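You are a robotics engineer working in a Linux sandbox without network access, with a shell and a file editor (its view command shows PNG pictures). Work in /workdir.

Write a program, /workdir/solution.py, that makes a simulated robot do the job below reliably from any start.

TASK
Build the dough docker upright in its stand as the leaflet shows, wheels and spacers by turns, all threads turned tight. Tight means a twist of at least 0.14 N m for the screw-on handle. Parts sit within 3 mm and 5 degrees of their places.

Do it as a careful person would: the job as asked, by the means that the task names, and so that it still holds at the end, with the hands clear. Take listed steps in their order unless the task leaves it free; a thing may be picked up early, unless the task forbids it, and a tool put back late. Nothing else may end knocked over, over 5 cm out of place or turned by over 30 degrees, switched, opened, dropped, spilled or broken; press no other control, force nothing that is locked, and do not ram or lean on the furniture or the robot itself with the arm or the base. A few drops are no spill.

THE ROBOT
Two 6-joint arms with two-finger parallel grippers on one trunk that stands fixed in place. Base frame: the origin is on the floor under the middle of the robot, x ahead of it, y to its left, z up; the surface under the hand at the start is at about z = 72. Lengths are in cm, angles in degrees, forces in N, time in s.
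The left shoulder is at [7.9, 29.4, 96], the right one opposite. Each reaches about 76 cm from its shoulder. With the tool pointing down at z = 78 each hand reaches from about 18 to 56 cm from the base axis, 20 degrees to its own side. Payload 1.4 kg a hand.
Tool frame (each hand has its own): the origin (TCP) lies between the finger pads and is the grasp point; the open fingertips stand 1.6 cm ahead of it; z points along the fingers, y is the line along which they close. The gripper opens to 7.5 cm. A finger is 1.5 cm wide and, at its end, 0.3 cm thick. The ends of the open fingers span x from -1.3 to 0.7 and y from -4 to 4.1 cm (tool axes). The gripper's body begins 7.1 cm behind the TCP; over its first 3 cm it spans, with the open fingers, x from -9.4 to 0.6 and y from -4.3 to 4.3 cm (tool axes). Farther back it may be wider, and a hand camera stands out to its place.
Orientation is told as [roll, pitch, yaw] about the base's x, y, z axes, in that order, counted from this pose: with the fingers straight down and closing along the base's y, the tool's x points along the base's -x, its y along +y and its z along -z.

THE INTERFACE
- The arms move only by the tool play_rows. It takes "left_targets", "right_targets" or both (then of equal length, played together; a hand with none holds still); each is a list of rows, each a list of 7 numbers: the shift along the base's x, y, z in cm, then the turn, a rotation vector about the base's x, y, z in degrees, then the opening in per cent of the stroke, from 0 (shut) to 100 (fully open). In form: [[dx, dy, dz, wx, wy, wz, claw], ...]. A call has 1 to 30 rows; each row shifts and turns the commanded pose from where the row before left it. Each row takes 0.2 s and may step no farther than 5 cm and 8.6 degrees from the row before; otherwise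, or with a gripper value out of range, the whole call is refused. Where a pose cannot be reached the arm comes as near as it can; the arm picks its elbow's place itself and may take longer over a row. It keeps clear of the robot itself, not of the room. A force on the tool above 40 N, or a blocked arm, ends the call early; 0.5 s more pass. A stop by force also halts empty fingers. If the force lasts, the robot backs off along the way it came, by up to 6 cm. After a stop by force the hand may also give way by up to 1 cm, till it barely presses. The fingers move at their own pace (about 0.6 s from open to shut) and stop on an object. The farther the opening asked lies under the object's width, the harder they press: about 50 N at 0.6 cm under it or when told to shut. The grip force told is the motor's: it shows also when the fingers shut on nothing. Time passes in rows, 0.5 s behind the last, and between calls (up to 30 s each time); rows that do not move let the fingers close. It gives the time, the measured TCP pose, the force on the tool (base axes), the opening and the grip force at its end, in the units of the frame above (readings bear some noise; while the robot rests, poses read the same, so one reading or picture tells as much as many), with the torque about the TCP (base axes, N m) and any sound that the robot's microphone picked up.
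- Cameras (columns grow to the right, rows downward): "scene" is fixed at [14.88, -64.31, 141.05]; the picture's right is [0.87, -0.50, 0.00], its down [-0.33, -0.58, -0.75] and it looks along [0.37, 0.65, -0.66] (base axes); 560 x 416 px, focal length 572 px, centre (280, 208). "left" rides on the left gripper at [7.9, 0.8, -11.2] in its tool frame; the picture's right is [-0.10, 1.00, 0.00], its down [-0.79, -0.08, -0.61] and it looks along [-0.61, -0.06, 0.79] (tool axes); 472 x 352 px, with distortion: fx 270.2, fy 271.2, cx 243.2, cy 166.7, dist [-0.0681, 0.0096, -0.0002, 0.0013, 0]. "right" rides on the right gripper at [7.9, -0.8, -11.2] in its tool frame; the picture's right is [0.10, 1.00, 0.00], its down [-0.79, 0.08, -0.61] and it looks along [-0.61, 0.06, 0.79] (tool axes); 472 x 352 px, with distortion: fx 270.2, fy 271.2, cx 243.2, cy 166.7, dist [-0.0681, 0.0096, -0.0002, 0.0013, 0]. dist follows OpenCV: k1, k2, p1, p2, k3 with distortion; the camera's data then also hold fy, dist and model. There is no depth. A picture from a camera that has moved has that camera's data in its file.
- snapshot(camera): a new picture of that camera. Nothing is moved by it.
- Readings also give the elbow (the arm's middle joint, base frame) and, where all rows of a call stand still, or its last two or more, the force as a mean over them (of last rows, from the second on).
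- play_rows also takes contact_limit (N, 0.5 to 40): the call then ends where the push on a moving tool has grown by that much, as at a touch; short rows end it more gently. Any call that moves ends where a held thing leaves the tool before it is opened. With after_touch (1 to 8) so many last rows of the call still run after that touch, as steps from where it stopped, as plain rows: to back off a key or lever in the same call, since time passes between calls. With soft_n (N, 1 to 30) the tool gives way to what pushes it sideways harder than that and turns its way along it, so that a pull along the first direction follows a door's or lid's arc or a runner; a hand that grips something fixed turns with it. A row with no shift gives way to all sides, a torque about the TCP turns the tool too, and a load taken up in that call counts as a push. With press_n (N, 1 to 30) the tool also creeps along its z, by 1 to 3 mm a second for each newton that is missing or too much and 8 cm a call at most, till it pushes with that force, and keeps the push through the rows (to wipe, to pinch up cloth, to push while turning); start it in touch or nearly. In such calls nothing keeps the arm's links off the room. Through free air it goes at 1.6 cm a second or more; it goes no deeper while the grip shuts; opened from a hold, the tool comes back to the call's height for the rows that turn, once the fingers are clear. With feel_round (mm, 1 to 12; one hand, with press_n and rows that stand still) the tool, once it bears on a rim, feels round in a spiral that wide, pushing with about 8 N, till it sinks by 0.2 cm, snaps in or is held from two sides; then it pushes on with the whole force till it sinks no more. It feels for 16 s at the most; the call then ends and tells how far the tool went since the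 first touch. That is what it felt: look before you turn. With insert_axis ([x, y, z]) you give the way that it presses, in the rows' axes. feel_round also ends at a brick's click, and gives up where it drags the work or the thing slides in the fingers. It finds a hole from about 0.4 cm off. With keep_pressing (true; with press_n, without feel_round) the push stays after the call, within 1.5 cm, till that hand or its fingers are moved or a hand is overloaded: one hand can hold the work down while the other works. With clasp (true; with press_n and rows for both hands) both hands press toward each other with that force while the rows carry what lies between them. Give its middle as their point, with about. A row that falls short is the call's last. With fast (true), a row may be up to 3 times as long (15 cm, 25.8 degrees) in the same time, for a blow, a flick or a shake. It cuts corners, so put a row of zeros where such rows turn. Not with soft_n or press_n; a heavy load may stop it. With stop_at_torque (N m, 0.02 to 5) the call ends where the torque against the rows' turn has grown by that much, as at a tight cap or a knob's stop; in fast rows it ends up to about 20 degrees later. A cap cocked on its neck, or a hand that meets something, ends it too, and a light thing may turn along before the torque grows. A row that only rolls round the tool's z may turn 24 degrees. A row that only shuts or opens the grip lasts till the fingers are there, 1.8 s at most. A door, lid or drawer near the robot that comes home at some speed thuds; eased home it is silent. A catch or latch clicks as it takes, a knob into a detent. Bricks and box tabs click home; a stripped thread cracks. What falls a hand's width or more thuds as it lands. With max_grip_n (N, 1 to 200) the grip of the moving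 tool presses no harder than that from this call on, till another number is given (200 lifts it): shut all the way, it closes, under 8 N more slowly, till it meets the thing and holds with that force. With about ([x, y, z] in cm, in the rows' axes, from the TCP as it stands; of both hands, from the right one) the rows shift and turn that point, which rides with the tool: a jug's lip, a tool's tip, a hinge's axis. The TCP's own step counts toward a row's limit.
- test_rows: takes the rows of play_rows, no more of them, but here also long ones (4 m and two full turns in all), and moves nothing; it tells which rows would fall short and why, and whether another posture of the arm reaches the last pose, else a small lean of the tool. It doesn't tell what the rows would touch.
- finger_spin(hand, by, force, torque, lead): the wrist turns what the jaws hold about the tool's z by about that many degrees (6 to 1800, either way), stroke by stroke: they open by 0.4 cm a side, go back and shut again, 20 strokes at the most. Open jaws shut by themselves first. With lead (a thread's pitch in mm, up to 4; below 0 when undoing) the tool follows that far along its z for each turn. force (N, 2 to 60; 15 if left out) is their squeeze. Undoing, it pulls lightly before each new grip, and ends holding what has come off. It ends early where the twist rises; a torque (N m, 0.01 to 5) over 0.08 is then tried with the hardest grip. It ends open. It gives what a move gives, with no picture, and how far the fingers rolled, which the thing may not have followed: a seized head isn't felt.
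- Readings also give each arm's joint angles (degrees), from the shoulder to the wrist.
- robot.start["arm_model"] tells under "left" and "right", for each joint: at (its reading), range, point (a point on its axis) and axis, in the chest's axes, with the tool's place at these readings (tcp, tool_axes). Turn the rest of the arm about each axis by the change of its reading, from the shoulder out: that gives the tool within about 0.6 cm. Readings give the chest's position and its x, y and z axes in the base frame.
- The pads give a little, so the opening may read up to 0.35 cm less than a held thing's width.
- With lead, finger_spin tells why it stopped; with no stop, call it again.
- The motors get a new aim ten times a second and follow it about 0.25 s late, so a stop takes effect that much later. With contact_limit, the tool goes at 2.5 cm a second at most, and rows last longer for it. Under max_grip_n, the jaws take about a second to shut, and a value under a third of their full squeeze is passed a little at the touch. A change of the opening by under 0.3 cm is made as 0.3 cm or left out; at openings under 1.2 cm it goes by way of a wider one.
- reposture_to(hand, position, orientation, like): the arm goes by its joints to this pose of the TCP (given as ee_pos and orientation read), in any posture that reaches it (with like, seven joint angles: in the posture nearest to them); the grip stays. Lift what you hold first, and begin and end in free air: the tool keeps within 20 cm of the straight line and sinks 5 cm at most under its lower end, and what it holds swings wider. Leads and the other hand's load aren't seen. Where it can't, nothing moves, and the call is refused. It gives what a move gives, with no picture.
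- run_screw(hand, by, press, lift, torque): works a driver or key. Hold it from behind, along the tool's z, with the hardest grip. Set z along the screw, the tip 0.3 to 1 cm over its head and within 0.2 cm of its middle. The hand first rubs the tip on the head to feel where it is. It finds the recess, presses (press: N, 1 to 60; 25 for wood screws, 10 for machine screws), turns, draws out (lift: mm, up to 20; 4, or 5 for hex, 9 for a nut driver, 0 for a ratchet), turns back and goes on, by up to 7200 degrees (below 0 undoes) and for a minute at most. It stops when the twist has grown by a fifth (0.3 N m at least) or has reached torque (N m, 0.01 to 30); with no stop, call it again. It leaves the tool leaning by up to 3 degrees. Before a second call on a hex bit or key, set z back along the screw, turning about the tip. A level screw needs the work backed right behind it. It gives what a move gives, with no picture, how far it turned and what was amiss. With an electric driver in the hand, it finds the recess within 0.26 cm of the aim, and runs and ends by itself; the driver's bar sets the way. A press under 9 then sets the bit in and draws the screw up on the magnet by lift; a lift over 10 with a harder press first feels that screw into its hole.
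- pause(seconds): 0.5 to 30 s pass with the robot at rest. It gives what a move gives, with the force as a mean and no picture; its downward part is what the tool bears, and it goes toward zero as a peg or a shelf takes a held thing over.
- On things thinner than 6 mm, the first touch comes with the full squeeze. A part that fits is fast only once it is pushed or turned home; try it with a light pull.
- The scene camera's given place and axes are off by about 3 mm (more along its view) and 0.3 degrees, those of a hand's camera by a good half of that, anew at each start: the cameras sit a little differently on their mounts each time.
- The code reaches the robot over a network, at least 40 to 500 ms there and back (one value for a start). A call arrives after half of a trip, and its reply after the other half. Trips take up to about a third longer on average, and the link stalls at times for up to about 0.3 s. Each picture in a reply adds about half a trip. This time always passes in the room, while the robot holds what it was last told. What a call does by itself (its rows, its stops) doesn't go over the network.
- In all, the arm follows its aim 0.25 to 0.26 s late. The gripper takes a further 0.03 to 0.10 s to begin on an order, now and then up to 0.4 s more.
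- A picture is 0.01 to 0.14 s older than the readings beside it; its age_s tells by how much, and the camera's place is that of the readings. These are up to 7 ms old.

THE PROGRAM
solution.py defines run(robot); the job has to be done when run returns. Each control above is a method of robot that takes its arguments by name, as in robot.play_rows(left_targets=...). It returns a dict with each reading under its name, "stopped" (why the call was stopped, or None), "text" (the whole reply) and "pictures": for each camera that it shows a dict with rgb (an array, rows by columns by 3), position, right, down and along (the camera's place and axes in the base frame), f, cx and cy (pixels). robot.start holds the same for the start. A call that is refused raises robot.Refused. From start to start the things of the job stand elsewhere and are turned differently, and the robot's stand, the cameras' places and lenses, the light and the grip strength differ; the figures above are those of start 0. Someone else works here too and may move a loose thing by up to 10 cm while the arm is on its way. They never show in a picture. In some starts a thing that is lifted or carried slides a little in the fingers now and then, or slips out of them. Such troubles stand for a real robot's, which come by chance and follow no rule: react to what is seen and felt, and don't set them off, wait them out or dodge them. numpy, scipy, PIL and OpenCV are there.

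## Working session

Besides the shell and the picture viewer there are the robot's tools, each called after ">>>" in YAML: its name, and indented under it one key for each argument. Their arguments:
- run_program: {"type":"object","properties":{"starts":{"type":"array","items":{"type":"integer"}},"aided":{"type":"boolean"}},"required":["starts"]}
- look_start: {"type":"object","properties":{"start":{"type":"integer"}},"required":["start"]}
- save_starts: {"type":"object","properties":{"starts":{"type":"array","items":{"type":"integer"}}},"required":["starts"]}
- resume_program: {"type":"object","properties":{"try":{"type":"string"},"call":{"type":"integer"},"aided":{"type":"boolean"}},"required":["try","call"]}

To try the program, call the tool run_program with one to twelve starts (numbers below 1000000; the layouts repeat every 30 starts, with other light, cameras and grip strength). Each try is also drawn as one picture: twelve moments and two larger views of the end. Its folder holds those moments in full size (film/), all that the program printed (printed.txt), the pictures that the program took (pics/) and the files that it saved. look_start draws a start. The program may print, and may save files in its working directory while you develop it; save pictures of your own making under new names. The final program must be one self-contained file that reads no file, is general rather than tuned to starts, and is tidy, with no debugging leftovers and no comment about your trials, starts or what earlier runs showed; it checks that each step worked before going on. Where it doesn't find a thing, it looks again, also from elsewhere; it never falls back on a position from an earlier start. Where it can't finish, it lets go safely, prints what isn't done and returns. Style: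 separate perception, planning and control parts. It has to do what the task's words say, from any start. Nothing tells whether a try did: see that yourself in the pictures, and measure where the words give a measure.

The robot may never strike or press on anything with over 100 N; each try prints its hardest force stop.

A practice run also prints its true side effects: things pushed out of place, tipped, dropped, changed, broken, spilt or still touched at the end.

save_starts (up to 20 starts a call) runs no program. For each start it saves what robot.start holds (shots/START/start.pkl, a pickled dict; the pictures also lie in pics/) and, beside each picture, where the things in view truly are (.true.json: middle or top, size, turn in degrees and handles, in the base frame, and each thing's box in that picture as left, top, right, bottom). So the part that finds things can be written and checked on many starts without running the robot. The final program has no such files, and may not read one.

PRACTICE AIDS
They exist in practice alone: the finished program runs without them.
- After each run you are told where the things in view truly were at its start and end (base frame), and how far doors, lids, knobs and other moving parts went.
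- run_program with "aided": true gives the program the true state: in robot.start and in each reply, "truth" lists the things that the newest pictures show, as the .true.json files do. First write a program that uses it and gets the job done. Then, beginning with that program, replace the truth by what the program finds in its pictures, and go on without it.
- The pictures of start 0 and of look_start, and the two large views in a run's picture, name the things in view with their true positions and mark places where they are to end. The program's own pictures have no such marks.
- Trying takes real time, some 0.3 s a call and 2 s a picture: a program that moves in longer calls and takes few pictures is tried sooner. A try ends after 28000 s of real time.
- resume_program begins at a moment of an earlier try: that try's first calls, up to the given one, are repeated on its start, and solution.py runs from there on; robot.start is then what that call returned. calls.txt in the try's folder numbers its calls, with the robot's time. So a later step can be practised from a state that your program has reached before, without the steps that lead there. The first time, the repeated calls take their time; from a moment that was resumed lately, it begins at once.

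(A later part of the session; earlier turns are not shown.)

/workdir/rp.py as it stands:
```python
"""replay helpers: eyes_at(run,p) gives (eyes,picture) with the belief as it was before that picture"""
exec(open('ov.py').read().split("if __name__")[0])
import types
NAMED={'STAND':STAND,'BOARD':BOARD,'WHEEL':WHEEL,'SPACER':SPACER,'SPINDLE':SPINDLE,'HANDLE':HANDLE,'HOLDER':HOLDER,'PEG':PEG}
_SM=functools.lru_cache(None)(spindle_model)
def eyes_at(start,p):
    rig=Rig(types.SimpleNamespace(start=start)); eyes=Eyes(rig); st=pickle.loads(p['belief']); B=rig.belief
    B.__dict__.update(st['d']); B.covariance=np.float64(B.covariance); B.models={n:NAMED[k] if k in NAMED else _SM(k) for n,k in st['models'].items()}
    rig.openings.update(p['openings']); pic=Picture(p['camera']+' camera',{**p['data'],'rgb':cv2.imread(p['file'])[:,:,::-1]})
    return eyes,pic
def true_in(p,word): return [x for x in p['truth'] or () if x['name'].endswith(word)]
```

```bash
cd /workdir && cat devkit.py h1.py; ls runs/033*; cat sm.py
```

```text
# ---------------------------------------------------------------- development kit
import io,pickle,sys,time,base64,zlib,traceback
np.set_printoptions(precision=2,suppress=True,linewidth=220)
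LOGF=open('log.txt','w'); PICS=[]; DEV=dict(calls=0,truth=None,t=0,pic=None)
def log(*a): print('%4d %6.1f'%(DEV['calls'],DEV['t']),*a,file=LOGF,flush=True)
_print=print
def say(*a): _print('[%d]'%DEV['calls'],*a); log('SAY',*a)
class Tap:
    def __init__(self,robot): self.robot,self.start,self.Refused=robot,robot.start,robot.Refused
    def __getattr__(self,name):
        def call(**k):
            r=getattr(self.robot,name)(**k); DEV['calls']+=1; DEV['t']=r.get('time_s',DEV['t'])
            if r.get('truth'): DEV['truth']=r['truth'] if isinstance(r['truth'],list) else r['truth']['things']
            if name=='snapshot': DEV['pic']=r['pictures'][k['camera']]
            for l in r['text'].split('\n'):
                if name!='snapshot' and l.strip() and not l.startswith(('left_','right_','chest','time_s','left joints','right joints','truth')):
                    (log if 'torque grew' in l else say)('TEXT',l[:200])
            return r
        return call
def after(cls,name,fn):
    f=getattr(cls,name)
    def g(self,*a,**k):
        r=f(self,*a,**k); fn(self,r,*a,**k); return r
    setattr(cls,name,g)
def before(cls,name,fn):
    f=getattr(cls,name)
    def g(self,*a,**k):
        fn(self,*a,**k); return f(self,*a,**k)
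    setattr(cls,name,g)
NAMED={'STAND':STAND,'BOARD':BOARD,'WHEEL':WHEEL,'SPACER':SPACER,'SPINDLE':SPINDLE,'HANDLE':HANDLE,'HOLDER':HOLDER,'PEG':PEG}
def plain(B):
    return dict(d={k:v for k,v in B.__dict__.items() if k not in('kinematics','models')},
        models={n:next((k for k,v in NAMED.items() if v is m),None) or sum(s.material in('red',None) for s in m.shape.solids) for n,m in B.models.items()})
def unplain(B,st):
    B.__dict__.update(st['d']); B.models={n:NAMED[k] if k in NAMED else spindle_model(k) for n,k in st['models'].items()}
def _snap(self,picture,camera):
    picture.n=DEV['calls']; picture.marks=[]; st=plain(self.belief); st['d']['covariance']=np.float32(st['d']['covariance'])
    data={k:v for k,v in DEV['pic'].items() if k!='rgb'}
    PICS.append(dict(n=picture.n,camera=camera,data=data,openings=dict(self.rig.openings),belief=pickle.dumps(st),marks=picture.marks,truth=DEV['truth']))
after(Eyes,'snap',_snap)
LAST=[]
after(Eyes,'match',lambda self,m,*a:LAST.append(m))
before(Eyes,'sight',lambda *a,**k:LAST.clear())
def _sight(self,s,picture,name,**k):
    m=max(LAST,key=lambda m:m.score)
    if m.outline.length>=25:
        log('   see',picture.camera[:-7],name,'ok' if s.seen else 'GONE' if s.gone else 'NO','/'.join('%.2f'%x.support for x in LAST),'len %d share %.2f surp %.0f'%(m.outline.length,m.outline.share,m.surprise),m.nudge)
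        picture.marks.append((name,np.float16(m.outline.pixels),s.seen))
after(Eyes,'sight',_sight)
before(Finder,'examine',lambda self,picture,model,*a:(LAST.clear(),DEV.update(n=len(self.belief.known(model)))))
after(Finder,'examine',lambda self,r,picture,model,point,angle:max([m.score for m in LAST]+[0])>.45 and log('   find',model.kind,point,'%.2f'%max(m.score for m in LAST),'ok' if len(self.belief.known(model))>DEV['n'] else 'NO'))
def _follow(self,r,hand,postures,**k):
    if len(postures):
        e=self.belief.place(hand)[:3,3]-self.kinematics[hand].forward(np.reshape(postures,(-1,6))[-1])[:3,3]
        log('  go',sys._getframe(2).f_code.co_name,hand,self.belief.spot(hand),'miss',e,'F',np.array(self.reading[hand+'_contact_force']),'Tz',self.reading[hand+'_wrist_torque'][2],'w',self.openings[hand])
after(Rig,'follow',_follow)
after(Rig,'grip',lambda self,r,hand,w:log('  grip',hand,r,self.openings[hand]))
after(Mover,'visit',lambda self,r,hand,*a:r or log('  NOVISIT',hand,sys._getframe(2).f_code.co_name))
def true_of(word):
    return ' '.join('%s y%d t%d'%(x['centre'],x['yaw'],x['tilt']) for x in DEV['truth'] or () if x['name'].endswith(word))
before(Picker,'pick',lambda self,g,seat:log('PICK',g.name,g.hand,'cost %.2f'%g.cost,self.belief.spot(g.name),'slope %.0f'%angle_between(UP,self.belief.place(g.name)[:3,2]),'tilt %.0f'%angle_between(-UP,g.hold[:3,2]),'relay'*(not seat)))
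after(Picker,'pick',lambda self,g,*a:log('HELD',g.name,nudge_of(self.belief.values[g.name]@g.hold),self.belief.joint_error(g.hand)))
after(Fitting,'watch',lambda self,r,*a,**k:log(' OFF',sys._getframe(2).f_code.co_name,self.offset(),'tilt %.1f'%angle_between(self.planner.entry(self.seat)[:3,2],(self.belief.place(self.hand)@self.foot())[:3,2]),
    'yaw %.1f'%wrap(heading(self.belief.relative(self.name,self.seat.base)[0][:3,0]),90),self.belief.doubt(self.name,self.seat.base,self.seat.foot)[:3]))
for cls,name in((Scout,'survey'),(Scout,'views'),(Picker,'lay_down'),(Fitting,'present'),(Fitting,'engage'),(Job,'fell_into_place'),(Job,'shows'),(Screwing,'undo'),(Screwing,'creep')):
    before(cls,name,lambda self,*a,name=name:log(name.upper(),*[getattr(x,'kind',x) for x in a if isinstance(x,(str,Model))]))
after(Screwing,'tighten',lambda self,r,*a:log('TIGHTEN',r,self.strokes))
after(Scout,'survey',lambda self,r:log('MISSING',{m.kind:self.finder.missing(m) for m in Finder.COUNT if self.finder.missing(m)}))
def save(job,model):
    r=job.rig; name=lambda m:next(k for k,v in NAMED.items() if v is m)
    st=dict(B=plain(job.belief),rig={k:getattr(r,k) for k in('aim','openings','claw','sag','bands','grips')},start=DEV['start'],calls=DEV['calls'],count=job.count,parts=len(job.parts),
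        wanted={name(m):n for m,n in job.finder.wanted.items()},failed=job.planner.failed_grasps)
    pickle.dump(st,open('state_%d.pkl'%DEV['calls'],'wb')); log('STEP',model.kind,job.count)
before(Job,'persist',save)
_Job=Job
def Job(robot):
    if not STATE:
        DEV['start']={k:v for k,v in robot.start.items() if k!='truth'}; DEV['start']['pictures']={c:{**d,'rgb':np.zeros((4,4,3))} for c,d in robot.start['pictures'].items()}
        return _Job(robot)
    Scout.survey=lambda self:None
    now=robot.start; DEV['start']=robot.start=STATE['start']; DEV['calls']=STATE['calls']; job=_Job(robot); r=job.rig; robot.start=now
    for k,v in STATE['rig'].items(): getattr(r,k,{}).update(v)
    unplain(job.belief,STATE['B']); job.count=STATE['count']; job.parts=job.parts[-STATE['parts']:]
    job.finder.wanted={NAMED[k]:n for k,n in STATE['wanted'].items()}; job.planner.failed_grasps=STATE['failed']; job.planner.keep_out=job.scout.far_wall()
    return job
_run=run
def run(robot):
    global print
    print=lambda *a,**k:_print(*a,**k) if k else say(*a)
    try: _run(Tap(robot))
    except Exception: say(traceback.format_exc()[-900:])
    finally: pickle.dump((DEV['start'],PICS),open('pics.pkl','wb')); say('END t',DEV['t'],'cpu %.0f'%time.process_time())
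exec(open('rp.py').read())
run=sys.argv[1]; start,P=load_run(run); p=next(p for p in P if p['n']==int(sys.argv[2]))
eyes,pic=eyes_at(start,p); rig=eyes.rig; B=rig.belief; F=Finder(eyes); Pl=Planner(B,rig.openings); M=Mover(rig,Pl); S=Scout(M,F); Pl.keep_out=S.far_wall()
print({n:B.spot(n) for n in list(B.models)+list(HANDS)}); seat=SEATS[HANDLE]
holds,dis=model_holds(HANDLE,seat)
G=np.array(grid([180, 0], [-14, 0, 12, 24], [0, -12, 12, -22, 22], [0.9, -0.5])).T
for h in HANDS:
    c=Pl.deliveries(h,holds,seat)[1]; t=c.min(1)+dis; print(h,B.joint_error(h))
    for k in np.argsort(t)[:8]: print('   ',G[k],'%.2f'%t[k],'dis %.2f'%dis[k],c[k].argmin()*10,np.isfinite(c[k]).sum())
hand,name=next((h,n) for h in HANDS for n in Pl.held_by(h))
for pl in itertools.islice(Pl.resting_places(hand,name,seat),6):
    b=B.saved(); B.put(name,pl,np.zeros(6)); g=Pl.grasps(name,seat); B.restore(b)
    print(pl[:3,3],heading(pl[:3,0]),Pl.onward_costs(HANDLE,pl[None],seat),[(x.hand,round(x.cost,1)) for x in g[:4]])
runs/033_start319:
calls.txt
film
film.png
log.txt
pics
pics.pkl
printed.txt
solution.py
state_126.pkl
state_178.pkl
state_233.pkl
state_288.pkl
state_30.pkl
state_326.pkl
state_364.pkl
state_403.pkl
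state_442.pkl
state_478.pkl
state_77.pkl

runs/033_start322:
calls.txt
film
film.png
log.txt
pics
pics.pkl
printed.txt
solution.py
state_135.pkl
state_196.pkl
state_257.pkl
state_30.pkl
state_307.pkl
state_356.pkl
state_397.pkl
state_440.pkl
state_475.pkl
state_508.pkl
state_77.pkl

runs/033_start324:
calls.txt
film
film.png
log.txt
pics
pics.pkl
printed.txt
solution.py
state_130.pkl
state_188.pkl
state_243.pkl
state_295.pkl
state_30.pkl
state_341.pkl
state_426.pkl
state_474.pkl
state_512.pkl
state_552.pkl
state_75.pkl

runs/033_start325:
calls.txt
film
film.png
log.txt
pics
pics.pkl
printed.txt
solution.py
state_30.pkl
"""sm.py run... : one line per step"""
import sys,re,glob
for d in [d for a in sys.argv[1:] for d in sorted(glob.glob(f'runs/{a}'))]:
    L=open(d+'/log.txt').read().split('\n'); print('==',d)
    idx=[i for i,l in enumerate(L) if ' STEP ' in l]+[len(L)-2]
    for a,b in zip(idx,idx[1:]):
        S=L[a:b]; c=lambda w:sum(w in l for l in S); n=lambda l:int(l.split()[0]); t=lambda l:float(l.split()[1])
        ev=[]; prev=''
        for l in S:
            if ' OFF ' in l:
                v=re.search(r'\[(.*?)\]',l).group(1).split(); v=' '.join('%.2f'%float(x) for x in v)
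                if 'OFF engage' in l and 'OFF align' in prev[0]: ev.append('(%s > %s)'%(prev[1],v))
                prev=(l,v)
        pk=[l.split('PICK')[1].split() for l in S if 'PICK' in l]
        print('%4d %-9s calls %3d t %3.0f trims %3d push %d'%(n(S[0]),' '.join(S[0].split()[3:]),n(L[b])-n(S[0]),t(L[b])-t(S[0]),c('go trim'),c('OFF push')),','.join(p[2 if p[1].isdigit() else 1][0]+p[p.index('tilt')+1] for p in pk),' '.join(ev)[:170])
        for l in S:
            if ' SAY ' in l or 'NOVISIT' in l: print('       ',l[:150])
```

```bash
cd /workdir && cat src/f_belief.py; cat build.py
```

```text
# ======================================================================================
# Perception, part 3: one estimate of where the arms truly are and where the things lie.
# ======================================================================================

class Belief:
    """A Kalman filter over the errors of the arms' joints and the poses of cameras and things.

    Each unknown has six numbers. A pose is held relative to its parent: the base (None), a
    hand or another thing. A hand's pose follows from its joint readings, a lasting offset
    for each joint, and the joints' play, which is forgotten as they move.
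    """

    OFFSET = np.array([1.5, 2.5, 2.5, 3.0, 3.0, 3.0])
    PLAY = np.array([0.2, 0.25, 0.25, 0.3, 0.25, 0.25])
    PLAY_TRAVEL = 6.0
    DRIFT = 0.008

    def __init__(self, kinematics, joints):
        self.kinematics, self.joints = kinematics, dict(joints)
        self.values, self.slots, self.parents, self.models = {}, {}, {}, {}
        self.covariance = np.zeros((0, 0))
        for hand in HANDS:
            self.put(hand + ' offset', np.zeros(6), self.OFFSET)
            self.put(hand + ' play', np.zeros(6), self.PLAY)

    def put(self, name, value, spread, parent=None, model=None):
        """Enter an unknown, or enter it anew, forgetting all that was known of it."""
        if name not in self.slots:
            self.slots[name] = slice(len(self.covariance), len(self.covariance) + 6)
            self.covariance = np.pad(self.covariance, (0, 6))
        self.values[name], self.parents[name] = value, parent
        if model:
            self.models[name] = model
        self.loosen(name, spread, keep=np.zeros(6))

    def saved(self):
        return [part.copy() for part in (self.values, self.slots, self.parents, self.models, self.covariance)]

    def restore(self, saved):
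        self.values, self.slots, self.parents, self.models, self.covariance = (part.copy() for part in saved)

    def known(self, model):
        """The names of the things of one kind."""
        return [name for name, kind in self.models.items() if kind is model]

    def forget(self, name):
        self.models.pop(name, None)

    def loosen(self, name, spread, keep=None):
        """Add doubt: six standard deviations or a covariance."""
        slot = self.slots[name]
        if keep is not None:
            self.covariance[slot] *= keep[:, None]
            self.covariance[:, slot] *= keep
        self.covariance[slot, slot] += spread if np.ndim(spread) == 2 else np.diag(np.square(spread))

    def shake(self, name, spread):
        """Add doubt, given in the axes of the hand that holds a thing. The spindle hardly spins between the pads."""
        change = adjoint(inverse(self.values[name]))
        change[5] *= 0.15 if self.models[name] is SPINDLE else 1
        self.loosen(name, change @ np.diag(np.square(spread)) @ change.T)

    def displace(self, name, move):
        """Take a thing to lie elsewhere, by a move in its own axes."""
        slot, change = self.slots[name], adjoint(inverse(move))
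        self.values[name] = self.values[name] @ move
        self.covariance[slot] = change @ self.covariance[slot]
        self.covariance[:, slot] = self.covariance[:, slot] @ change.T

    def spot(self, name, point=(0, 0, 0)):
        return carry(self.place(name), point)

    def moved(self, hand, joints, travel=0.0):
        travel = np.maximum(np.abs(joints - self.joints[hand]), travel)
        keep = np.exp(-travel / self.PLAY_TRAVEL)
        self.loosen(hand + ' offset', self.DRIFT * np.sqrt(travel))
        self.values[hand + ' play'] = self.values[hand + ' play'] * keep
        self.loosen(hand + ' play', self.PLAY * np.sqrt(1 - keep ** 2), keep)
        self.joints[hand] = joints

    def joint_error(self, hand):
        return self.values[hand + ' offset'] + self.values[hand + ' play']

    def true_joints(self, hand):
        return self.joints[hand] + self.joint_error(hand)

    def place(self, name):
        """The pose of a hand, camera or thing in the base frame."""
        if name is None:
            return np.eye(4)
        if name in HANDS:
            return self.kinematics[name].forward(self.true_joints(name))
        return self.place(self.parents[name]) @ self.values[name]

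    def slopes(self, name):
        """How that pose is nudged, in base axes, by each of the unknowns."""
        if name is None or name in HANDS:
            slopes = np.zeros((6, len(self.covariance)))
            for part in (' offset', ' play') if name else ():
                slopes[:, self.slots[name + part]] = self.kinematics[name].screws(self.true_joints(name))
            return slopes
        slopes = self.slopes(self.parents[name])
        slopes[:, self.slots[name]] += adjoint(self.place(name))
        return slopes

    def relative(self, name, frame):
        """The pose of one thing in the axes of another, and its slopes in the first one's own axes."""
        place = self.place(name)
        return inverse(self.place(frame)) @ place, adjoint(inverse(place)) @ (self.slopes(name) - self.slopes(frame))

    def doubt(self, name, frame, at=np.eye(4)):
        """The standard deviations of the frame at, which rides on a thing, as seen from another."""
        slopes = adjoint(inverse(at)) @ self.relative(name, frame)[1]
        return np.sqrt(np.diag(slopes @ self.covariance @ slopes.T))

    def attach(self, name, parent, frame=None, value=None):
        """Give a thing a new parent where it is now, or where value in the axes of frame is."""
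        if value is not None:
            self.put(name, value, np.zeros(6), frame)
        self.values[name], slopes = self.relative(name, parent)
        change = np.eye(len(self.covariance))
        change[self.slots[name]] = slopes
        self.covariance = change @ self.covariance @ change.T
        self.parents[name] = parent

    def correct(self, slopes, prior, six, left):
        """Take in that what has these slopes and the covariance prior lies at six, with covariance left."""
        gain = self.covariance @ slopes.T @ np.linalg.inv(prior)
        self.covariance = self.covariance - gain @ (prior - left) @ gain.T
        self.covariance = (self.covariance + self.covariance.T) / 2
        step = gain @ six
        for name, slot in self.slots.items():
            value = self.values[name]
            self.values[name] = value + step[slot] if value.ndim == 1 else value @ nudge(step[slot])

    def assume(self, name, frame, value, spread):
        """Take in that a thing lies at value in the axes of frame, within spread (its own axes)."""
        place, slopes = self.relative(name, frame)
        prior = slopes @ self.covariance @ slopes.T + 1e-8 * np.eye(6)
        gain = prior @ np.linalg.inv(prior + np.diag(np.square(spread)))
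        self.correct(slopes, prior, gain @ nudge_of(inverse(place) @ value), prior - gain @ prior)
import glob
def source(): return ''.join(open(f).read() for f in sorted(glob.glob('/workdir/src/*.py')))
if __name__=='__main__':
    open('/workdir/solution.py','w').write(source()); open('/workdir/lib.py','w').write(source())
```

```bash
cd /workdir && awk '$1>=478 && $1<=520' runs/033_start319/log.txt | cut -c1-190 | head -90
```

```text
 478  757.3   go visit left [ 29.98  33.37 100.83] miss [-0.02  0.37 -0.17] F [ 4.1 -0.4  0.8] Tz 0.07 w 6.88
 478  757.3 STEP handle 9
 478  757.3 VIEWS handle
 478  757.3 PICK handle right cost 2.74 [ 52.8  -12.29  74.08] slope 4 tilt 0 
 479  761.9   go visit right [ 51.95 -11.67  80.29] miss [-0.35 -0.13  0.51] F [-3.6 -1.8  0.6] Tz 0.04 w 4.18
 480  761.9    see right board 1 ok 0.97 len 209 share 0.23 surp 13 [-0.94 -0.16  0.08 -0.65  1.65  0.27]
 480  761.9    see right handle ok 0.85 len 372 share 1.00 surp 17 [-0.17  0.45  0.01  2.05  0.76 -1.76]
 481  764.4   go straight right [ 52.   -11.78  79.31] miss [0.24 0.21 0.38] F [3.6 1.3 0.6] Tz -0.02 w 4.18
 482  765.6   go straight right [ 51.14 -12.1   77.15] miss [-0.63 -0.11  0.22] F [-7.  -1.5  4.1] Tz 0.01 w 4.16
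 483  765.6    see right handle ok 0.22/0.82 len 327 share 0.81 surp 8 [-0.84 -1.9   0.49 -5.41 -0.07  0.21]
 484  767.5   go straight right [ 54.12 -11.25  76.35] miss [0.66 0.44 0.6 ] F [-5.4 -1.   3.5] Tz -0.02 w 4.18
 485  768.5   go trim right [ 54.19 -11.2   76.3 ] miss [0.71 0.49 0.83] F [-0.1  0.7  4.8] Tz -0.01 w 4.19
 486  769.5   go trim right [ 54.19 -11.25  76.27] miss [0.72 0.43 0.8 ] F [-2.4  0.   7. ] Tz -0.03 w 4.18
 487  770.6   go trim right [ 54.21 -11.24  76.28] miss [0.74 0.45 0.81] F [-0.9 -0.1  7.4] Tz 0.0 w 4.18
 488  771.6   go trim right [ 54.24 -11.23  76.28] miss [0.77 0.46 0.81] F [0.7 0.4 7.2] Tz -0.04 w 4.19
 489  771.6    see right handle ok 0.20/0.69 len 366 share 0.87 surp 11 [-0.72 -2.42 -0.18  3.15 -4.59 -6.57]
 491  774.9   go straight right [ 55.48 -11.26  79.25] miss [-0.49 -0.43 -1.07] F [-4.1 -0.7  1.6] Tz -0.01 w 4.18
 491  774.9 SAY the fingers did not get hold of the handle.
 491  774.9 VIEWS handle
 491  774.9 PICK handle right cost 4.63 [ 56.58 -11.43  74.09] slope 6 tilt 12 
 492  776.0   go visit right [ 55.41 -11.    79.14] miss [-0.56 -0.17 -1.18] F [10.   2.1 -1.6] Tz -0.01 w 4.18
 493  776.0    see right board 1 ok 0.95 len 135 share 0.15 surp 1 [ 0.15  0.07  0.12 -0.02 -0.36  0.02]
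 493  776.0    see right handle ok 0.84 len 389 share 1.00 surp 9 [ 0.02 -0.43 -0.14 18.26 -0.52 -0.13]
 493  776.0 SAY no grasp fits the handle.
 493  776.0 VIEWS handle
 493  776.0 SAY no hand can get at the handle.
 493  776.0 VIEWS handle
 494  782.4   go visit right [ 48.15 -15.73  88.  ] miss [-0.44 -0.54 -0.44] F [-0.4 -1.  -1.3] Tz -0.05 w 7.47
 495  782.4    see right right ok 0.95 len 217 share 1.00 surp 0 [-0.01  0.    0.02 -0.05  0.    0.02]
 495  782.4    see right stand ok 0.73/0.61 len 801 share 0.69 surp 1 [-0.07  0.16 -0.1  -0.02  0.1   0.39]
 495  782.4    see right board 0 ok 0.92 len 106 share 0.16 surp 5 [-0.18  0.13  0.15 -0.02 -0.02 -0.18]
 495  782.4    see right board 1 ok 0.93 len 351 share 0.39 surp 2 [ 0.03 -0.1   0.14 -0.15 -0.14  0.12]
 495  782.4    see right spindle ok 0.58/0.58 len 48 share 0.11 surp 0 [-0.01 -0.01 -0.01  0.05 -0.03 -1.79]
 495  782.4    find handle [42.75 -8.75 74.6 ] 0.46 NO
 495  782.4    find handle [ 57.   -10.25  74.6 ] 0.58 NO
 496  788.5   go visit right [ 29.9  -33.01 100.84] miss [-0.09 -0.   -0.16] F [ 3.8 -0.4  2.6] Tz -0.06 w 7.47
 497  794.2   go visit left [44.05 -8.11 85.04] miss [-0.06  0.2  -0.52] F [ 3.2 -3.8  0.4] Tz 0.04 w 7.49
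 498  794.2    see left left ok 0.95 len 220 share 1.00 surp 0 [-0.   -0.    0.    0.03  0.   -0.  ]
 498  794.2    see left stand ok 0.84 len 317 share 0.28 surp 6 [ 0.29  0.03  0.4  -0.16  0.1  -0.06]
 498  794.2    see left board 1 ok 0.95 len 337 share 0.39 surp 6 [-0.15  0.04  0.3  -0.33  0.1  -0.12]
 498  794.2    see left spindle ok 0.64/0.64 len 84 share 0.14 surp 0 [ 0.02 -0.01 -0.02 -0.13 -0.09  0.66]
 498  794.2    find handle [44.25 -7.5  74.6 ] 0.63 NO
 498  794.2    find handle [ 55.25 -12.75  74.6 ] 0.47 NO
 499  802.7   go visit left [ 30.08  32.95 101.34] miss [ 0.08 -0.05  0.34] F [3.9 0.1 2. ] Tz 0.05 w 7.49
 500  806.0   go visit right [ 26.01 -14.02 100.51] miss [ 0.01 -0.02  0.01] F [-0.8 -0.7 -0.7] Tz 0.03 w 7.47
 501  806.0    see right right ok 0.90 len 217 share 1.00 surp 0 [-0.01  0.    0.01 -0.01 -0.    0.02]
 501  806.0    see right stand ok 0.88 len 434 share 0.86 surp 3 [ 0.17  0.17 -0.32 -0.05  0.19  0.18]
 501  806.0    see right board 0 ok 0.99 len 217 share 0.44 surp 1 [-0.   -0.07  0.    0.07 -0.05 -0.08]
 501  806.0    see right board 1 ok 0.96 len 462 share 0.65 surp 2 [ 0.02  0.07 -0.03  0.1   0.27 -0.08]
 501  806.0    see right spindle ok 0.54/0.59 len 59 share 0.30 surp 1 [ 0.1  -0.   -0.11  0.48 -0.97 -1.32]
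 501  806.0    find handle [30.75 -9.   74.6 ] 0.58 NO
 501  806.0    find handle [39.5  -8.75 74.6 ] 0.56 NO
 502  811.0   go visit right [ 26.39 -29.09 100.27] miss [ 0.4  -0.09 -0.23] F [ 1.9  0.9 -0.8] Tz 0.02 w 7.47
 503  811.0    see right right ok 0.95 len 216 share 1.00 surp 1 [-0.02 -0.    0.03 -0.02 -0.02  0.03]
 503  811.0    see right stand ok 0.85 len 494 share 0.88 surp 5 [-0.07  0.1  -0.6  -0.06  0.46 -0.02]
 503  811.0    see right board 1 ok 0.96 len 633 share 0.88 surp 2 [-0.02 -0.04  0.06  0.14  0.24 -0.11]
 503  811.0    see right spindle ok 0.68/0.69 len 122 share 0.49 surp 0 [ 0.03  0.01 -0.01  0.16 -0.39  0.54]
 503  811.0    find handle [27.   -9.75 74.6 ] 0.58 NO
 503  811.0    find handle [ 22.  -20.   74.6] 0.49 NO
 504  815.4   go visit right [ 27.98 -34.03 100.46] miss [-0.02 -0.03 -0.04] F [ 0.5  1.  -0.5] Tz -0.03 w 7.47
 505  815.4    see right right ok 0.98 len 216 share 1.00 surp 0 [-0.01 -0.    0.02 -0.02 -0.02  0.01]
 505  815.4    see right stand ok 0.86 len 221 share 0.34 surp 0 [ 0.15 -0.05 -0.09  0.08 -0.06 -0.07]
 505  815.4    see right board 1 ok 0.94 len 429 share 0.64 surp 1 [-0.11 -0.03  0.08  0.05 -0.09 -0.04]
 505  815.4    find handle [31.75 -9.75 74.6 ] 0.45 NO
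 505  815.4    find handle [ 56.5 -10.5  74.6] 0.62 NO
 506  818.8   go visit right [ 29.79 -32.97 100.91] miss [-0.21  0.03 -0.09] F [-0.9  0.1 -0.3] Tz -0.06 w 7.47
 507  822.0   go visit left [ 25.96  14.26 100.67] miss [-0.04  0.26  0.17] F [-1.1  2.5 -2.1] Tz -0.05 w 7.49
 508  822.0    see left left ok 0.93 len 220 share 1.00 surp 0 [-0.    0.   -0.    0.   -0.01 -0.02]
 508  822.0    see left stand ok 0.86 len 518 share 0.84 surp 2 [ 0.16  0.31 -0.34  0.6  -0.05 -0.08]
 508  822.0    see left board 0 ok 1.00 len 292 share 0.40 surp 1 [-0.02  0.06 -0.01  0.05  0.03 -0.  ]
 508  822.0    see left board 1 ok 0.94 len 319 share 0.61 surp 1 [-0.02  0.04  0.06 -0.15 -0.05  0.08]
 508  822.0    see left spindle ok 0.51/0.51 len 93 share 0.45 surp 0 [-0.01  0.07  0.03  0.01  0.   -0.12]
 508  822.0    find handle [41.75 -6.25 74.6 ] 0.64 NO
 508  822.0    find handle [44.25 -6.25 74.6 ] 0.66 NO
 509  826.8   go visit left [ 25.96  28.97 100.42] miss [-0.04 -0.03 -0.08] F [ 2.6 -2.   2. ] Tz 0.03 w 7.49
 510  826.8    see left left ok 0.95 len 220 share 1.00 surp 0 [-0.   -0.   -0.    0.02  0.02  0.01]
 510  826.8    see left stand ok 0.88 len 385 share 0.67 surp 3 [-0.09  0.03 -0.47  0.42  0.17  0.02]
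 510  826.8    see left board 0 ok 0.99 len 630 share 0.87 surp 1 [ 0.11  0.02  0.1  -0.02  0.06  0.16]
 510  826.8    see left board 1 ok 0.92 len 216 share 0.38 surp 0 [ 0.01  0.06 -0.02 -0.   -0.05 -0.03]
 510  826.8    see left spindle ok 0.76 len 108 share 0.47 surp 1 [-0.01 -0.07 -0.04 -0.05 -0.15  3.42]
 510  826.8    find handle [39.5  -5.75 74.6 ] 0.61 NO
 511  830.2   go visit left [ 28.14  34.09 100.53] miss [0.14 0.09 0.03] F [-0.7 -1.8 -2.9] Tz 0.01 w 7.49
 512  830.2    see left left ok 0.95 len 220 share 1.00 surp 0 [-0.01 -0.    0.01  0.01 -0.03  0.01]
 512  830.2    see left stand ok 0.89 len 550 share 0.83 surp 3 [ 0.11 -0.21 -0.15  0.11 -0.26  0.04]
 512  830.2    see left board 0 ok 1.00 len 431 share 0.65 surp 1 [ 0.05  0.01  0.09  0.01 -0.02  0.14]
 512  830.2    see left spindle ok 0.65/0.66 len 106 share 0.41 surp 0 [ 0.01 -0.01 -0.01 -0.07 -0.62 -0.04]
 512  830.2    find handle [60.5  -5.25 74.6 ] 0.57 NO
 513  832.8   go visit left [ 29.9   32.96 101.  ] miss [-0.1  -0.04  0.  ] F [-2.8  0.  -1.7] Tz 0.05 w 7.49
 514  832.8    see scene stand ok 0.75/0.75 len 360 share 0.89 surp 3 [-0.8   1.38 -0.43  0.29  0.11 -0.33]
 514  832.8    see scene board 0 ok 0.99 len 425 share 0.96 surp 4 [-0.34  0.06 -0.13  0.23  0.22 -0.28]
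```

```bash
cd /workdir && awk '$1>=30' runs/033_start325/log.txt | cut -c1-190 | grep -v "see left\|see right" | head -70; cat rp.py
```

```text
  30   66.2   go visit right [ 29.95 -33.13 100.84] miss [-0.05 -0.13 -0.16] F [-1.7  1.5 -3.4] Tz -0.06 w 7.49
  30   66.2 VIEWS board
  30   66.2 MISSING {}
  30   66.2 STEP spindle 0
  30   66.2 VIEWS spindle
  30   66.2 PICK spindle right cost 1.14 [ 42.53 -33.14  72.98] slope 0 tilt 30 
  31   69.9   go visit right [ 42.56 -33.08  95.2 ] miss [-0.08  0.03 -0.04] F [ 0.6 -1.   0.7] Tz 0.06 w 4.99
  33   72.2   go straight right [ 42.44 -33.15  93.76] miss [-0.04  0.01  0.05] F [-1.8  0.4  1.1] Tz 0.05 w 4.99
  34   73.3   go straight right [ 42.38 -33.15  91.82] miss [-0.1 -0.   0.1] F [-3.1  0.8  1.4] Tz -0.08 w 4.99
  36   74.7   go straight right [ 42.36 -33.    90.49] miss [-0.08  0.14 -0.03] F [0.5 0.  1.1] Tz 0.04 w 4.99
  37   75.6   go trim right [ 42.26 -33.09  90.11] miss [-0.18  0.04 -0.11] F [-0.4  0.7  0.5] Tz 0.04 w 4.99
  38   76.6   go trim right [ 42.56 -33.12  90.26] miss [ 0.12 -0.03  0.05] F [ 2.  -0.2 -1. ] Tz 0.02 w 4.99
  40   78.3   grip right True 0.89
  41   79.5   go straight right [ 42.37 -33.31  91.91] miss [-0.22 -0.01 -0.29] F [-2.1 -0.4 -3.5] Tz 0.01 w 0.89
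  41   79.5 SAY TEST DROP ('lift', 11) [ 42.37 -33.31  91.91]
  44   84.3   go straight right [ 42.3  -33.26  99.53] miss [-0.19  0.02 -0.22] F [-1.1 -0.3 -4.1] Tz -0.02 w 0.89
  46   87.5   go straight right [ 42.26 -33.19 102.13] miss [-0.04  0.07 -0.32] F [-6.  -0.7 -4.9] Tz 0.0 w 0.89
  47   87.5 HELD spindle [ 1.36 -0.01  2.3  -0.18 -2.88  0.19] [ 0.76 -0.13  0.08  1.93  1.31 -2.89]
  47   87.5 PRESENT
  47   87.5 SAY the spindle cannot be brought to its seat as it is held.
  47   87.5 PRESENT
  47   87.5 SAY the spindle cannot be brought to its seat as it is held.
  47   87.5 PRESENT
  47   87.5 SAY the spindle cannot be brought to its seat as it is held.
  47   87.5 PRESENT
  47   87.5 SAY the spindle cannot be brought to its seat as it is held.
  47   87.5 PRESENT
  47   87.5 SAY the spindle cannot be brought to its seat as it is held.
  47   87.5 PRESENT
  47   87.5 SAY the spindle cannot be brought to its seat as it is held.
  47   87.5 PRESENT
  47   87.5 SAY the spindle cannot be brought to its seat as it is held.
  47   87.5 SAY Stopped: the spindle could not be fitted.
  47   87.5 LAY_DOWN right spindle
  48   90.8   go visit right [ 38.98 -21.   100.41] miss [-0.17 -0.05 -0.01] F [3.2 0.  1.6] Tz -0.07 w 0.89
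  50   94.1   go straight right [ 38.91 -20.89  93.3 ] miss [-0.19  0.07 -0.04] F [0.2 0.2 0. ] Tz -0.07 w 0.89
  51   95.4   go lower right [ 38.83 -20.84  92.43] miss [-0.03  0.06 -0.31] F [-2.4 -0.5 -0.8] Tz -0.02 w 0.89
  53   98.4   go straight right [ 39.22 -20.69 100.42] miss [0.05 0.04 0.05] F [-4.4 -1.6 -3.1] Tz 0.0 w 3.0
  55  101.4   go visit right [ 30.29 -32.96 101.19] miss [0.29 0.04 0.19] F [3.3 0.9 1.1] Tz -0.06 w 3.0
  55  101.4 SAY Not done. Still to fit: spindle, wheel, spacer, wheel, spacer, wheel, spacer, wheel, spacer, wheel, handle
  55  101.4 SAY END t 101.4 cpu 27
"""replay helpers: eyes_at(run,p) gives (eyes,picture) with the belief as it was before that picture"""
exec(open('ov.py').read().split("if __name__")[0])
import types
NAMED={'STAND':STAND,'BOARD':BOARD,'WHEEL':WHEEL,'SPACER':SPACER,'SPINDLE':SPINDLE,'HANDLE':HANDLE,'HOLDER':HOLDER,'PEG':PEG}
_SM=functools.lru_cache(None)(spindle_model)
def eyes_at(start,p):
    rig=Rig(types.SimpleNamespace(start=start)); eyes=Eyes(rig); st=pickle.loads(p['belief']); B=rig.belief
    B.__dict__.update(st['d']); B.covariance=np.float64(B.covariance); B.models={n:NAMED[k] if k in NAMED else _SM(k) for n,k in st['models'].items()}
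    rig.openings.update(p['openings']); pic=Picture(p['camera']+' camera',{**p['data'],'rgb':cv2.imread(p['file'])[:,:,::-1]})
    return eyes,pic
def true_in(p,word): return [x for x in p['truth'] or () if x['name'].endswith(word)]
```

```bash
cd /workdir && for d in runs/0[12-3]*; do f=$d/printed.txt; [ -f $f ] && grep -H -i "slipped\|left the tool\|thud" $f | cut -c1-170; done | grep -v "runs/033" | tail -70; ls runs | wc -l
```

```text
runs/024_start43/printed.txt:[116] TEXT heard: thud
runs/025_start70/printed.txt:[565] TEXT stopped in row 4 (right hand): the held thing left the tool; the commanded pose is now the measured one
runs/025_start70/printed.txt:[566] a part slipped out of the right hand.
runs/030_start167/printed.txt:[460] TEXT stopped in row 5 (right hand): the held thing left the tool; the commanded pose is now the measured one
runs/030_start167/printed.txt:[461] a part slipped out of the right hand.
runs/031_start216/printed.txt:a part slipped out of the right hand.
runs/031_start237/printed.txt:a part slipped out of the right hand.
runs/032_start317/printed.txt:[453] TEXT stopped in row 4 (right hand): the held thing left the tool; the commanded pose is now the measured one
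runs/032_start317/printed.txt:[454] a part slipped out of the right hand.
115
```

```bash
cd /workdir && grep -H "HELD spindle" runs/*/log.txt | sed 's/\[ */[/g' | awk '{print $1,$6,$7,$8}' | sed 's/runs\///; s/\/log.txt://; s/\[//' | awk '$4>0.5||$4<-0.5' ; grep -H "HELD spindle" runs/*/log.txt | wc -l; grep -H "HELD handle" runs/*/log.txt | sed 's/\[ */[/g' | awk '{print $1,$6,$7,$8,$9,$10,$11}' | sed 's/runs\///; s/\/log.txt://; s/\[//' | awk '$4>0.5||$4<-0.5||$2>0.5||$2<-0.5'
```

```text
022_start37 -0.44 0.24 0.99
032_start313 1.69 0.01 5.16
033_start319 0.5 -0. 1.8
033_start322 0.27 0.02 2.13
033_start324 0.42 0. 1.5
033_start325 1.36 -0.01 2.3
70
025_start84 0.01 -0.37 -0.58 -12.93 6.18 0.61]
```

```bash
cd /workdir && for d in runs/02[3-9]* runs/03[0-2]*; do grep -h "SAY" $d/log.txt 2>/dev/null | grep -v "END t" | sed 's/^ *[0-9]* *[0-9.]* SAY //' | cut -c1-70; done | sed 's/[0-9.]\+/N/g' | sort | uniq -c | sort -rn | head -40; ls -d runs/02[3-9]* runs/03[0-2]* | wc -l
```

```text
     55 TEXT left hand out of reach, approached as far as the arm can: row N (
     23 TEXT right hand out of reach, approached as far as the arm can: row N 
      9 the fingers did not get hold of the spacerN
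      7 the handle does not go onto its seatN
      7 no wheel was foundN
      5 the spacer is not where it wasN
      5 no grasp fits the spacerN
      5 TEXT right hand out of reach, approached as far as the arm can: row N
      4 un
      4 there is no free place for the handleN
      4 the wheel is not where it wasN
      4 the wheel cannot be brought to its seat as it is heldN
      4 TEXT left hand out of reach, approached as far as the arm can: row N 
      3 there is no free way to the spacerN
      3 the spindle and its seat cannot be seen togetherN
      3 the spacer hangs on the shoulder of the spindleN
      3 no hand can get at the wheelN
      3 no hand can get at the spacerN
      3 a part slipped out of the right handN
      3 TEXT stopped in row N (right hand): the held thing left the tool; the 
      2 the handle does not run down its threadN
      2 the handle cannot be brought to its seat as it is heldN
      2 no hand can get at the handleN
      2 Not done: the spacer could not be fittedN Still to fit: spacer, wheel,
      1 the wheel hangs on the shoulder of the spindleN
      1 the spindle jams in the standN
      1 the spindle is not where it wasN
      1 the spindle does not go into the standN
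      1 the spacer cannot be brought to its seat as it is heldN
      1 the handle is no longer on the spindleN
      1 the handle has no room to be turnedN
      1 the fingers did not get hold of the wheelN
      1 the fingers did not get hold of the handleN
      1 TEXT heard: thud
      1 Not done: the wheel could not be fittedN Still to fit: wheel, handleN
      1 Not done: the handle could not be fittedN Still to fit: handleN
70
```

```bash
cd /workdir && awk '/STEP spindle/{p=1} /STEP wheel 0/{p=0} p' runs/032_start313/log.txt | cut -c1-170 | grep -v "board\|spacer\|wheel\|handle" | head -70
```

```text
  30   62.4 STEP spindle 0
  30   62.4 VIEWS spindle
  30   62.4 PICK spindle right cost 0.43 [ 38.06 -37.    72.99] slope 0 tilt 20 
  31   64.8   go visit right [ 37.98 -37.    95.22] miss [-0.15  0.03 -0.03] F [-2.3  0.2 -0.1] Tz -0.01 w 4.99
  32   64.8    see right spindle ok 0.82 len 430 share 0.65 surp 2 [-0.    0.03 -0.08 -0.1   0.12  1.96]
  33   66.9   go straight right [ 38.17 -36.94  93.78] miss [0.09 0.07 0.04] F [ 3.  -0.8  1.5] Tz 0.02 w 4.99
  34   68.0   go straight right [ 38.11 -37.08  91.8 ] miss [ 0.04 -0.07  0.06] F [1.  0.7 1.2] Tz -0.02 w 4.99
  35   68.0    see right spindle ok 0.87 len 637 share 0.82 surp 1 [ 0.04 -0.01  0.1  -0.09 -0.1   1.39]
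  36   69.2   go straight right [ 38.08 -36.96  90.56] miss [0.01 0.04 0.02] F [1.2 0.1 1.7] Tz 0.02 w 4.99
  37   70.1   go trim right [ 38.   -36.92  90.12] miss [-0.02  0.02 -0.11] F [ 0.4 -0.1  1.1] Tz 0.05 w 4.99
  38   71.0   go trim right [ 38.02 -36.98  90.19] miss [ 0.   -0.06 -0.04] F [ 1.3  0.4 -1.1] Tz 0.03 w 4.99
  39   71.0    see right spindle ok 0.86 len 655 share 0.82 surp 5 [ 0.09  0.1   0.07 -0.   -0.02  1.37]
  40   72.6   grip right True 0.9
  41   74.3   go straight right [ 38.02 -37.01  97.28] miss [ 0.05  0.04 -0.32] F [-0.2  0.7 -3.6] Tz 0.01 w 0.62
  42   74.3    see right spindle ok 0.47/0.84/0.83/0.87/0.87/0.91 len 342 share 0.55 surp 0 [-0.05 -0.28 -0.31 -0.52  0.11 -0.65]
  43   77.1   go straight right [ 37.92 -37.06 102.79] miss [-0.1  -0.05 -0.32] F [-1.1  0.8 -3.8] Tz -0.05 w 0.62
  44   77.1    see right spindle ok 0.91 len 344 share 0.55 surp 3 [ 0.    0.03 -0.1   0.09  0.   -4.31]
  44   77.1 HELD spindle [ 1.69  0.01  5.16  0.12 -0.5   0.05] [ 1.93 -0.11 -0.65 -1.85 -1.74  1.33]
  44   77.1 PRESENT
  45   80.9   go visit right [ 34.86  -1.68 105.01] miss [-0.13  0.1  -0.25] F [-5.2 -5.1 -6.9] Tz -0.04 w 0.62
  46   80.9    see right spindle ok 0.81 len 344 share 0.55 surp 1 [-0.06  0.04 -0.02  0.12  0.08 -3.79]
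  47   84.8   go visit left [24.98 10.89 89.75] miss [-0.04  0.17  0.01] F [ 3.  -1.   1.5] Tz -0.02 w 7.49
  48   84.8    see left left ok 0.91 len 223 share 1.00 surp 0 [ 0.    0.    0.    0.03 -0.02 -0.01]
  48   84.8    see left stand ok 0.83 len 763 share 1.00 surp 10 [-0.61  0.56  0.34  0.39  0.23  0.2 ]
  48   84.8    see left spindle ok 0.82 len 219 share 0.46 surp 0 [-0.03 -0.01  0.02  0.02  0.04  1.63]
  49   88.1   go visit left [21.47  6.3  86.3 ] miss [ 0.24 -0.25  0.18] F [1.2 1.  2.9] Tz -0.04 w 7.49
  50   88.1    see left stand ok 0.51/0.52 len 705 share 1.00 surp 7 [-0.69  0.22  0.47  0.18  0.04  0.14]
  50   88.1    see left spindle ok 0.84 len 153 share 0.30 surp 2 [ 0.03  0.02 -0.04  0.13  0.27 -5.21]
  51   90.0   go straight right [ 31.32  -5.24 101.35] miss [-0.28 -0.21 -0.17] F [3.3 2.8 1.5] Tz -0.06 w 0.62
  53   90.0    see left spindle ok 0.71/0.70/0.70/0.70/0.65/0.39 len 286 share 0.59 surp 1 [-0.2   0.22  0.02  0.42 -0.22 -4.77]
  53   90.0    see left stand ok 0.51/0.51 len 705 share 1.00 surp 4 [-0.06  0.09  0.   -0.28 -0.37 -0.38]
  53   90.0    see right spindle ok 0.82 len 344 share 0.55 surp 1 [-0.   -0.03  0.02 -0.1  -0.11 -2.81]
  53   90.0  OFF keep_in_sight [ 0.16 -0.08  2.08] tilt 13.0 yaw 0.4 [0.07 0.1  0.05]
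  54   92.3   go straight right [31.35 -5.06 99.9 ] miss [-0.26 -0.07 -0.11] F [0.6 0.9 1.1] Tz -0.05 w 0.62
  55   92.3    see left spindle ok 0.75/0.75/0.75/0.74/0.66/0.43 len 308 share 0.63 surp 1 [ 0.02  0.22  0.02  0.46 -0.17 -6.18]
  55   92.3    see left stand NO 0.47/0.47 len 663 share 0.94 surp 4 [-0.08  0.05 -0.07 -0.28 -0.4  -0.07]
  55   92.3  OFF keep_in_sight [-0.06 -0.41  0.73] tilt 13.4 yaw 0.3 [0.07 0.1  0.06]
  56   94.1   go trim right [31.51 -4.93 99.46] miss [-0.16 -0.05 -0.11] F [0.5 0.4 0. ] Tz 0.01 w 0.62
  57   94.9   go trim right [31.65 -4.93 99.6 ] miss [-0.   -0.04  0.03] F [3.9 3.2 0.4] Tz 0.06 w 0.62
  58   94.9    see left spindle ok 0.80 len 307 share 0.64 surp 1 [ 0.01  0.07  0.08  0.1   0.04 -5.49]
  58   94.9    see left stand NO 0.49/0.49 len 665 share 0.95 surp 4 [-0.08  0.08 -0.06 -0.23 -0.42 -0.44]
  58   94.9  OFF keep_in_sight [-0.62 -0.49  0.53] tilt 13.7 yaw -0.0 [0.08 0.1  0.07]
  59   96.3   go trim right [31.7  -4.87 99.6 ] miss [0.05 0.05 0.24] F [ 0.6  0.2 -0.3] Tz 0.03 w 0.62
  60   97.2   go trim right [31.68 -4.97 99.34] miss [ 0.02 -0.05 -0.04] F [-2.4 -2.4 -1.7] Tz 0.02 w 0.62
  61   97.2    see left spindle ok 0.77 len 304 share 0.63 surp 1 [ 0.11 -0.01  0.04 -0.03 -0.13 -5.35]
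  61   97.2    see left stand NO 0.46/0.47 len 662 share 0.94 surp 3 [-0.1   0.04 -0.04 -0.24 -0.34  0.06]
  61   97.2  OFF keep_in_sight [-0.68 -0.39  0.25] tilt 13.5 yaw -0.2 [0.08 0.1  0.07]
  62   98.5   go trim right [31.28 -5.16 99.39] miss [0.08 0.14 0.09] F [ 1.3  1.7 -1. ] Tz -0.06 w 0.62
  63   98.5    see left spindle ok 0.76 len 304 share 0.63 surp 1 [-0.08 -0.07 -0.01 -0.12  0.2  -5.14]
  63   98.5    see left stand NO 0.47/0.47 len 652 share 0.92 surp 2 [-0.05  0.01 -0.01 -0.21 -0.24 -0.07]
  63   98.5  OFF keep_in_sight [-0.01 -0.04  0.18] tilt 12.7 yaw -0.3 [0.1  0.12 0.08]
  64   99.9   go trim right [31.26 -5.15 99.41] miss [0.21 0.23 0.22] F [1.3 0.6 0.7] Tz -0.02 w 0.62
  65   99.9    see left spindle ok 0.77 len 307 share 0.63 surp 1 [-0.01  0.    0.04 -0.02 -0.11 -5.16]
  65   99.9    see left stand NO 0.47/0.48 len 646 share 0.92 surp 2 [-0.14  0.1  -0.07 -0.21 -0.32 -0.76]
  65   99.9  OFF keep_in_sight [ 0.08 -0.01  0.21] tilt 12.6 yaw -0.5 [0.1  0.13 0.08]
  66  104.4   go enter right [34.74 -2.1  98.22] miss [ 0.13  0.06 -0.12] F [-5.9 -4.5 -4.9] Tz -0.04 w 0.62
  67  104.4    see left spindle ok 0.78 len 280 share 0.57 surp 1 [ 0.22 -0.2  -0.03 -0.31 -0.53 -5.68]
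  67  104.4    see left stand NO 0.43/0.43 len 628 share 0.89 surp 2 [-0.19  0.12 -0.08 -0.16 -0.29 -0.44]
  67  104.4  OFF enter [ 0.   -0.03 -1.53] tilt 0.8 yaw -0.1 [0.13 0.19 0.1 ]
  68  106.9   go straight right [34.92 -1.77 95.93] miss [-0.03  0.04  0.49] F [2.6 3.4 6.7] Tz 0.06 w 0.62
  69  106.9    see left spindle ok 0.79 len 280 share 0.57 surp 1 [-0.28 -0.03 -0.12  0.1   0.59 -2.02]
  69  106.9    see left stand NO 0.44/0.45 len 628 share 0.89 surp 3 [-0.14  0.09 -0.08 -0.18 -0.39 -0.54]
  69  106.9  OFF push [-0.11  0.05 -3.89] tilt 0.4 yaw 0.1 [0.14 0.2  0.11]
  71  110.1   go straight right [ 34.25  -4.14 102.45] miss [ 0.05 -0.11  0.42] F [1.8 1.4 0.6] Tz -0.01 w 4.06
  71  110.1 SHOWS spindle right
  72  110.1    see right stand ok 0.96 len 136 share 0.16 surp 0 [-0.06 -0.14  0.04 -0.12  0.1   0.03]
  72  110.1    see right spindle ok 0.77 len 232 share 0.49 surp 1 [-0.02 -0.07 -0.12  0.1   0.04 -2.97]
  72  110.1    see right spindle ok 0.77 len 232 share 0.49 surp 0 [-0.01 -0.05 -0.09  0.04 -0.01 -2.86]
  73  114.9   go visit left [ 30.16  33.33 101.08] miss [0.16 0.33 0.08] F [-2.  -0.8 -1.5] Tz 0.02 w 7.49
  74  118.2   go visit right [ 30.12 -32.83 101.1 ] miss [0.11 0.17 0.09] F [3.5 0.  1.9] Tz 0.03 w 4.06
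```

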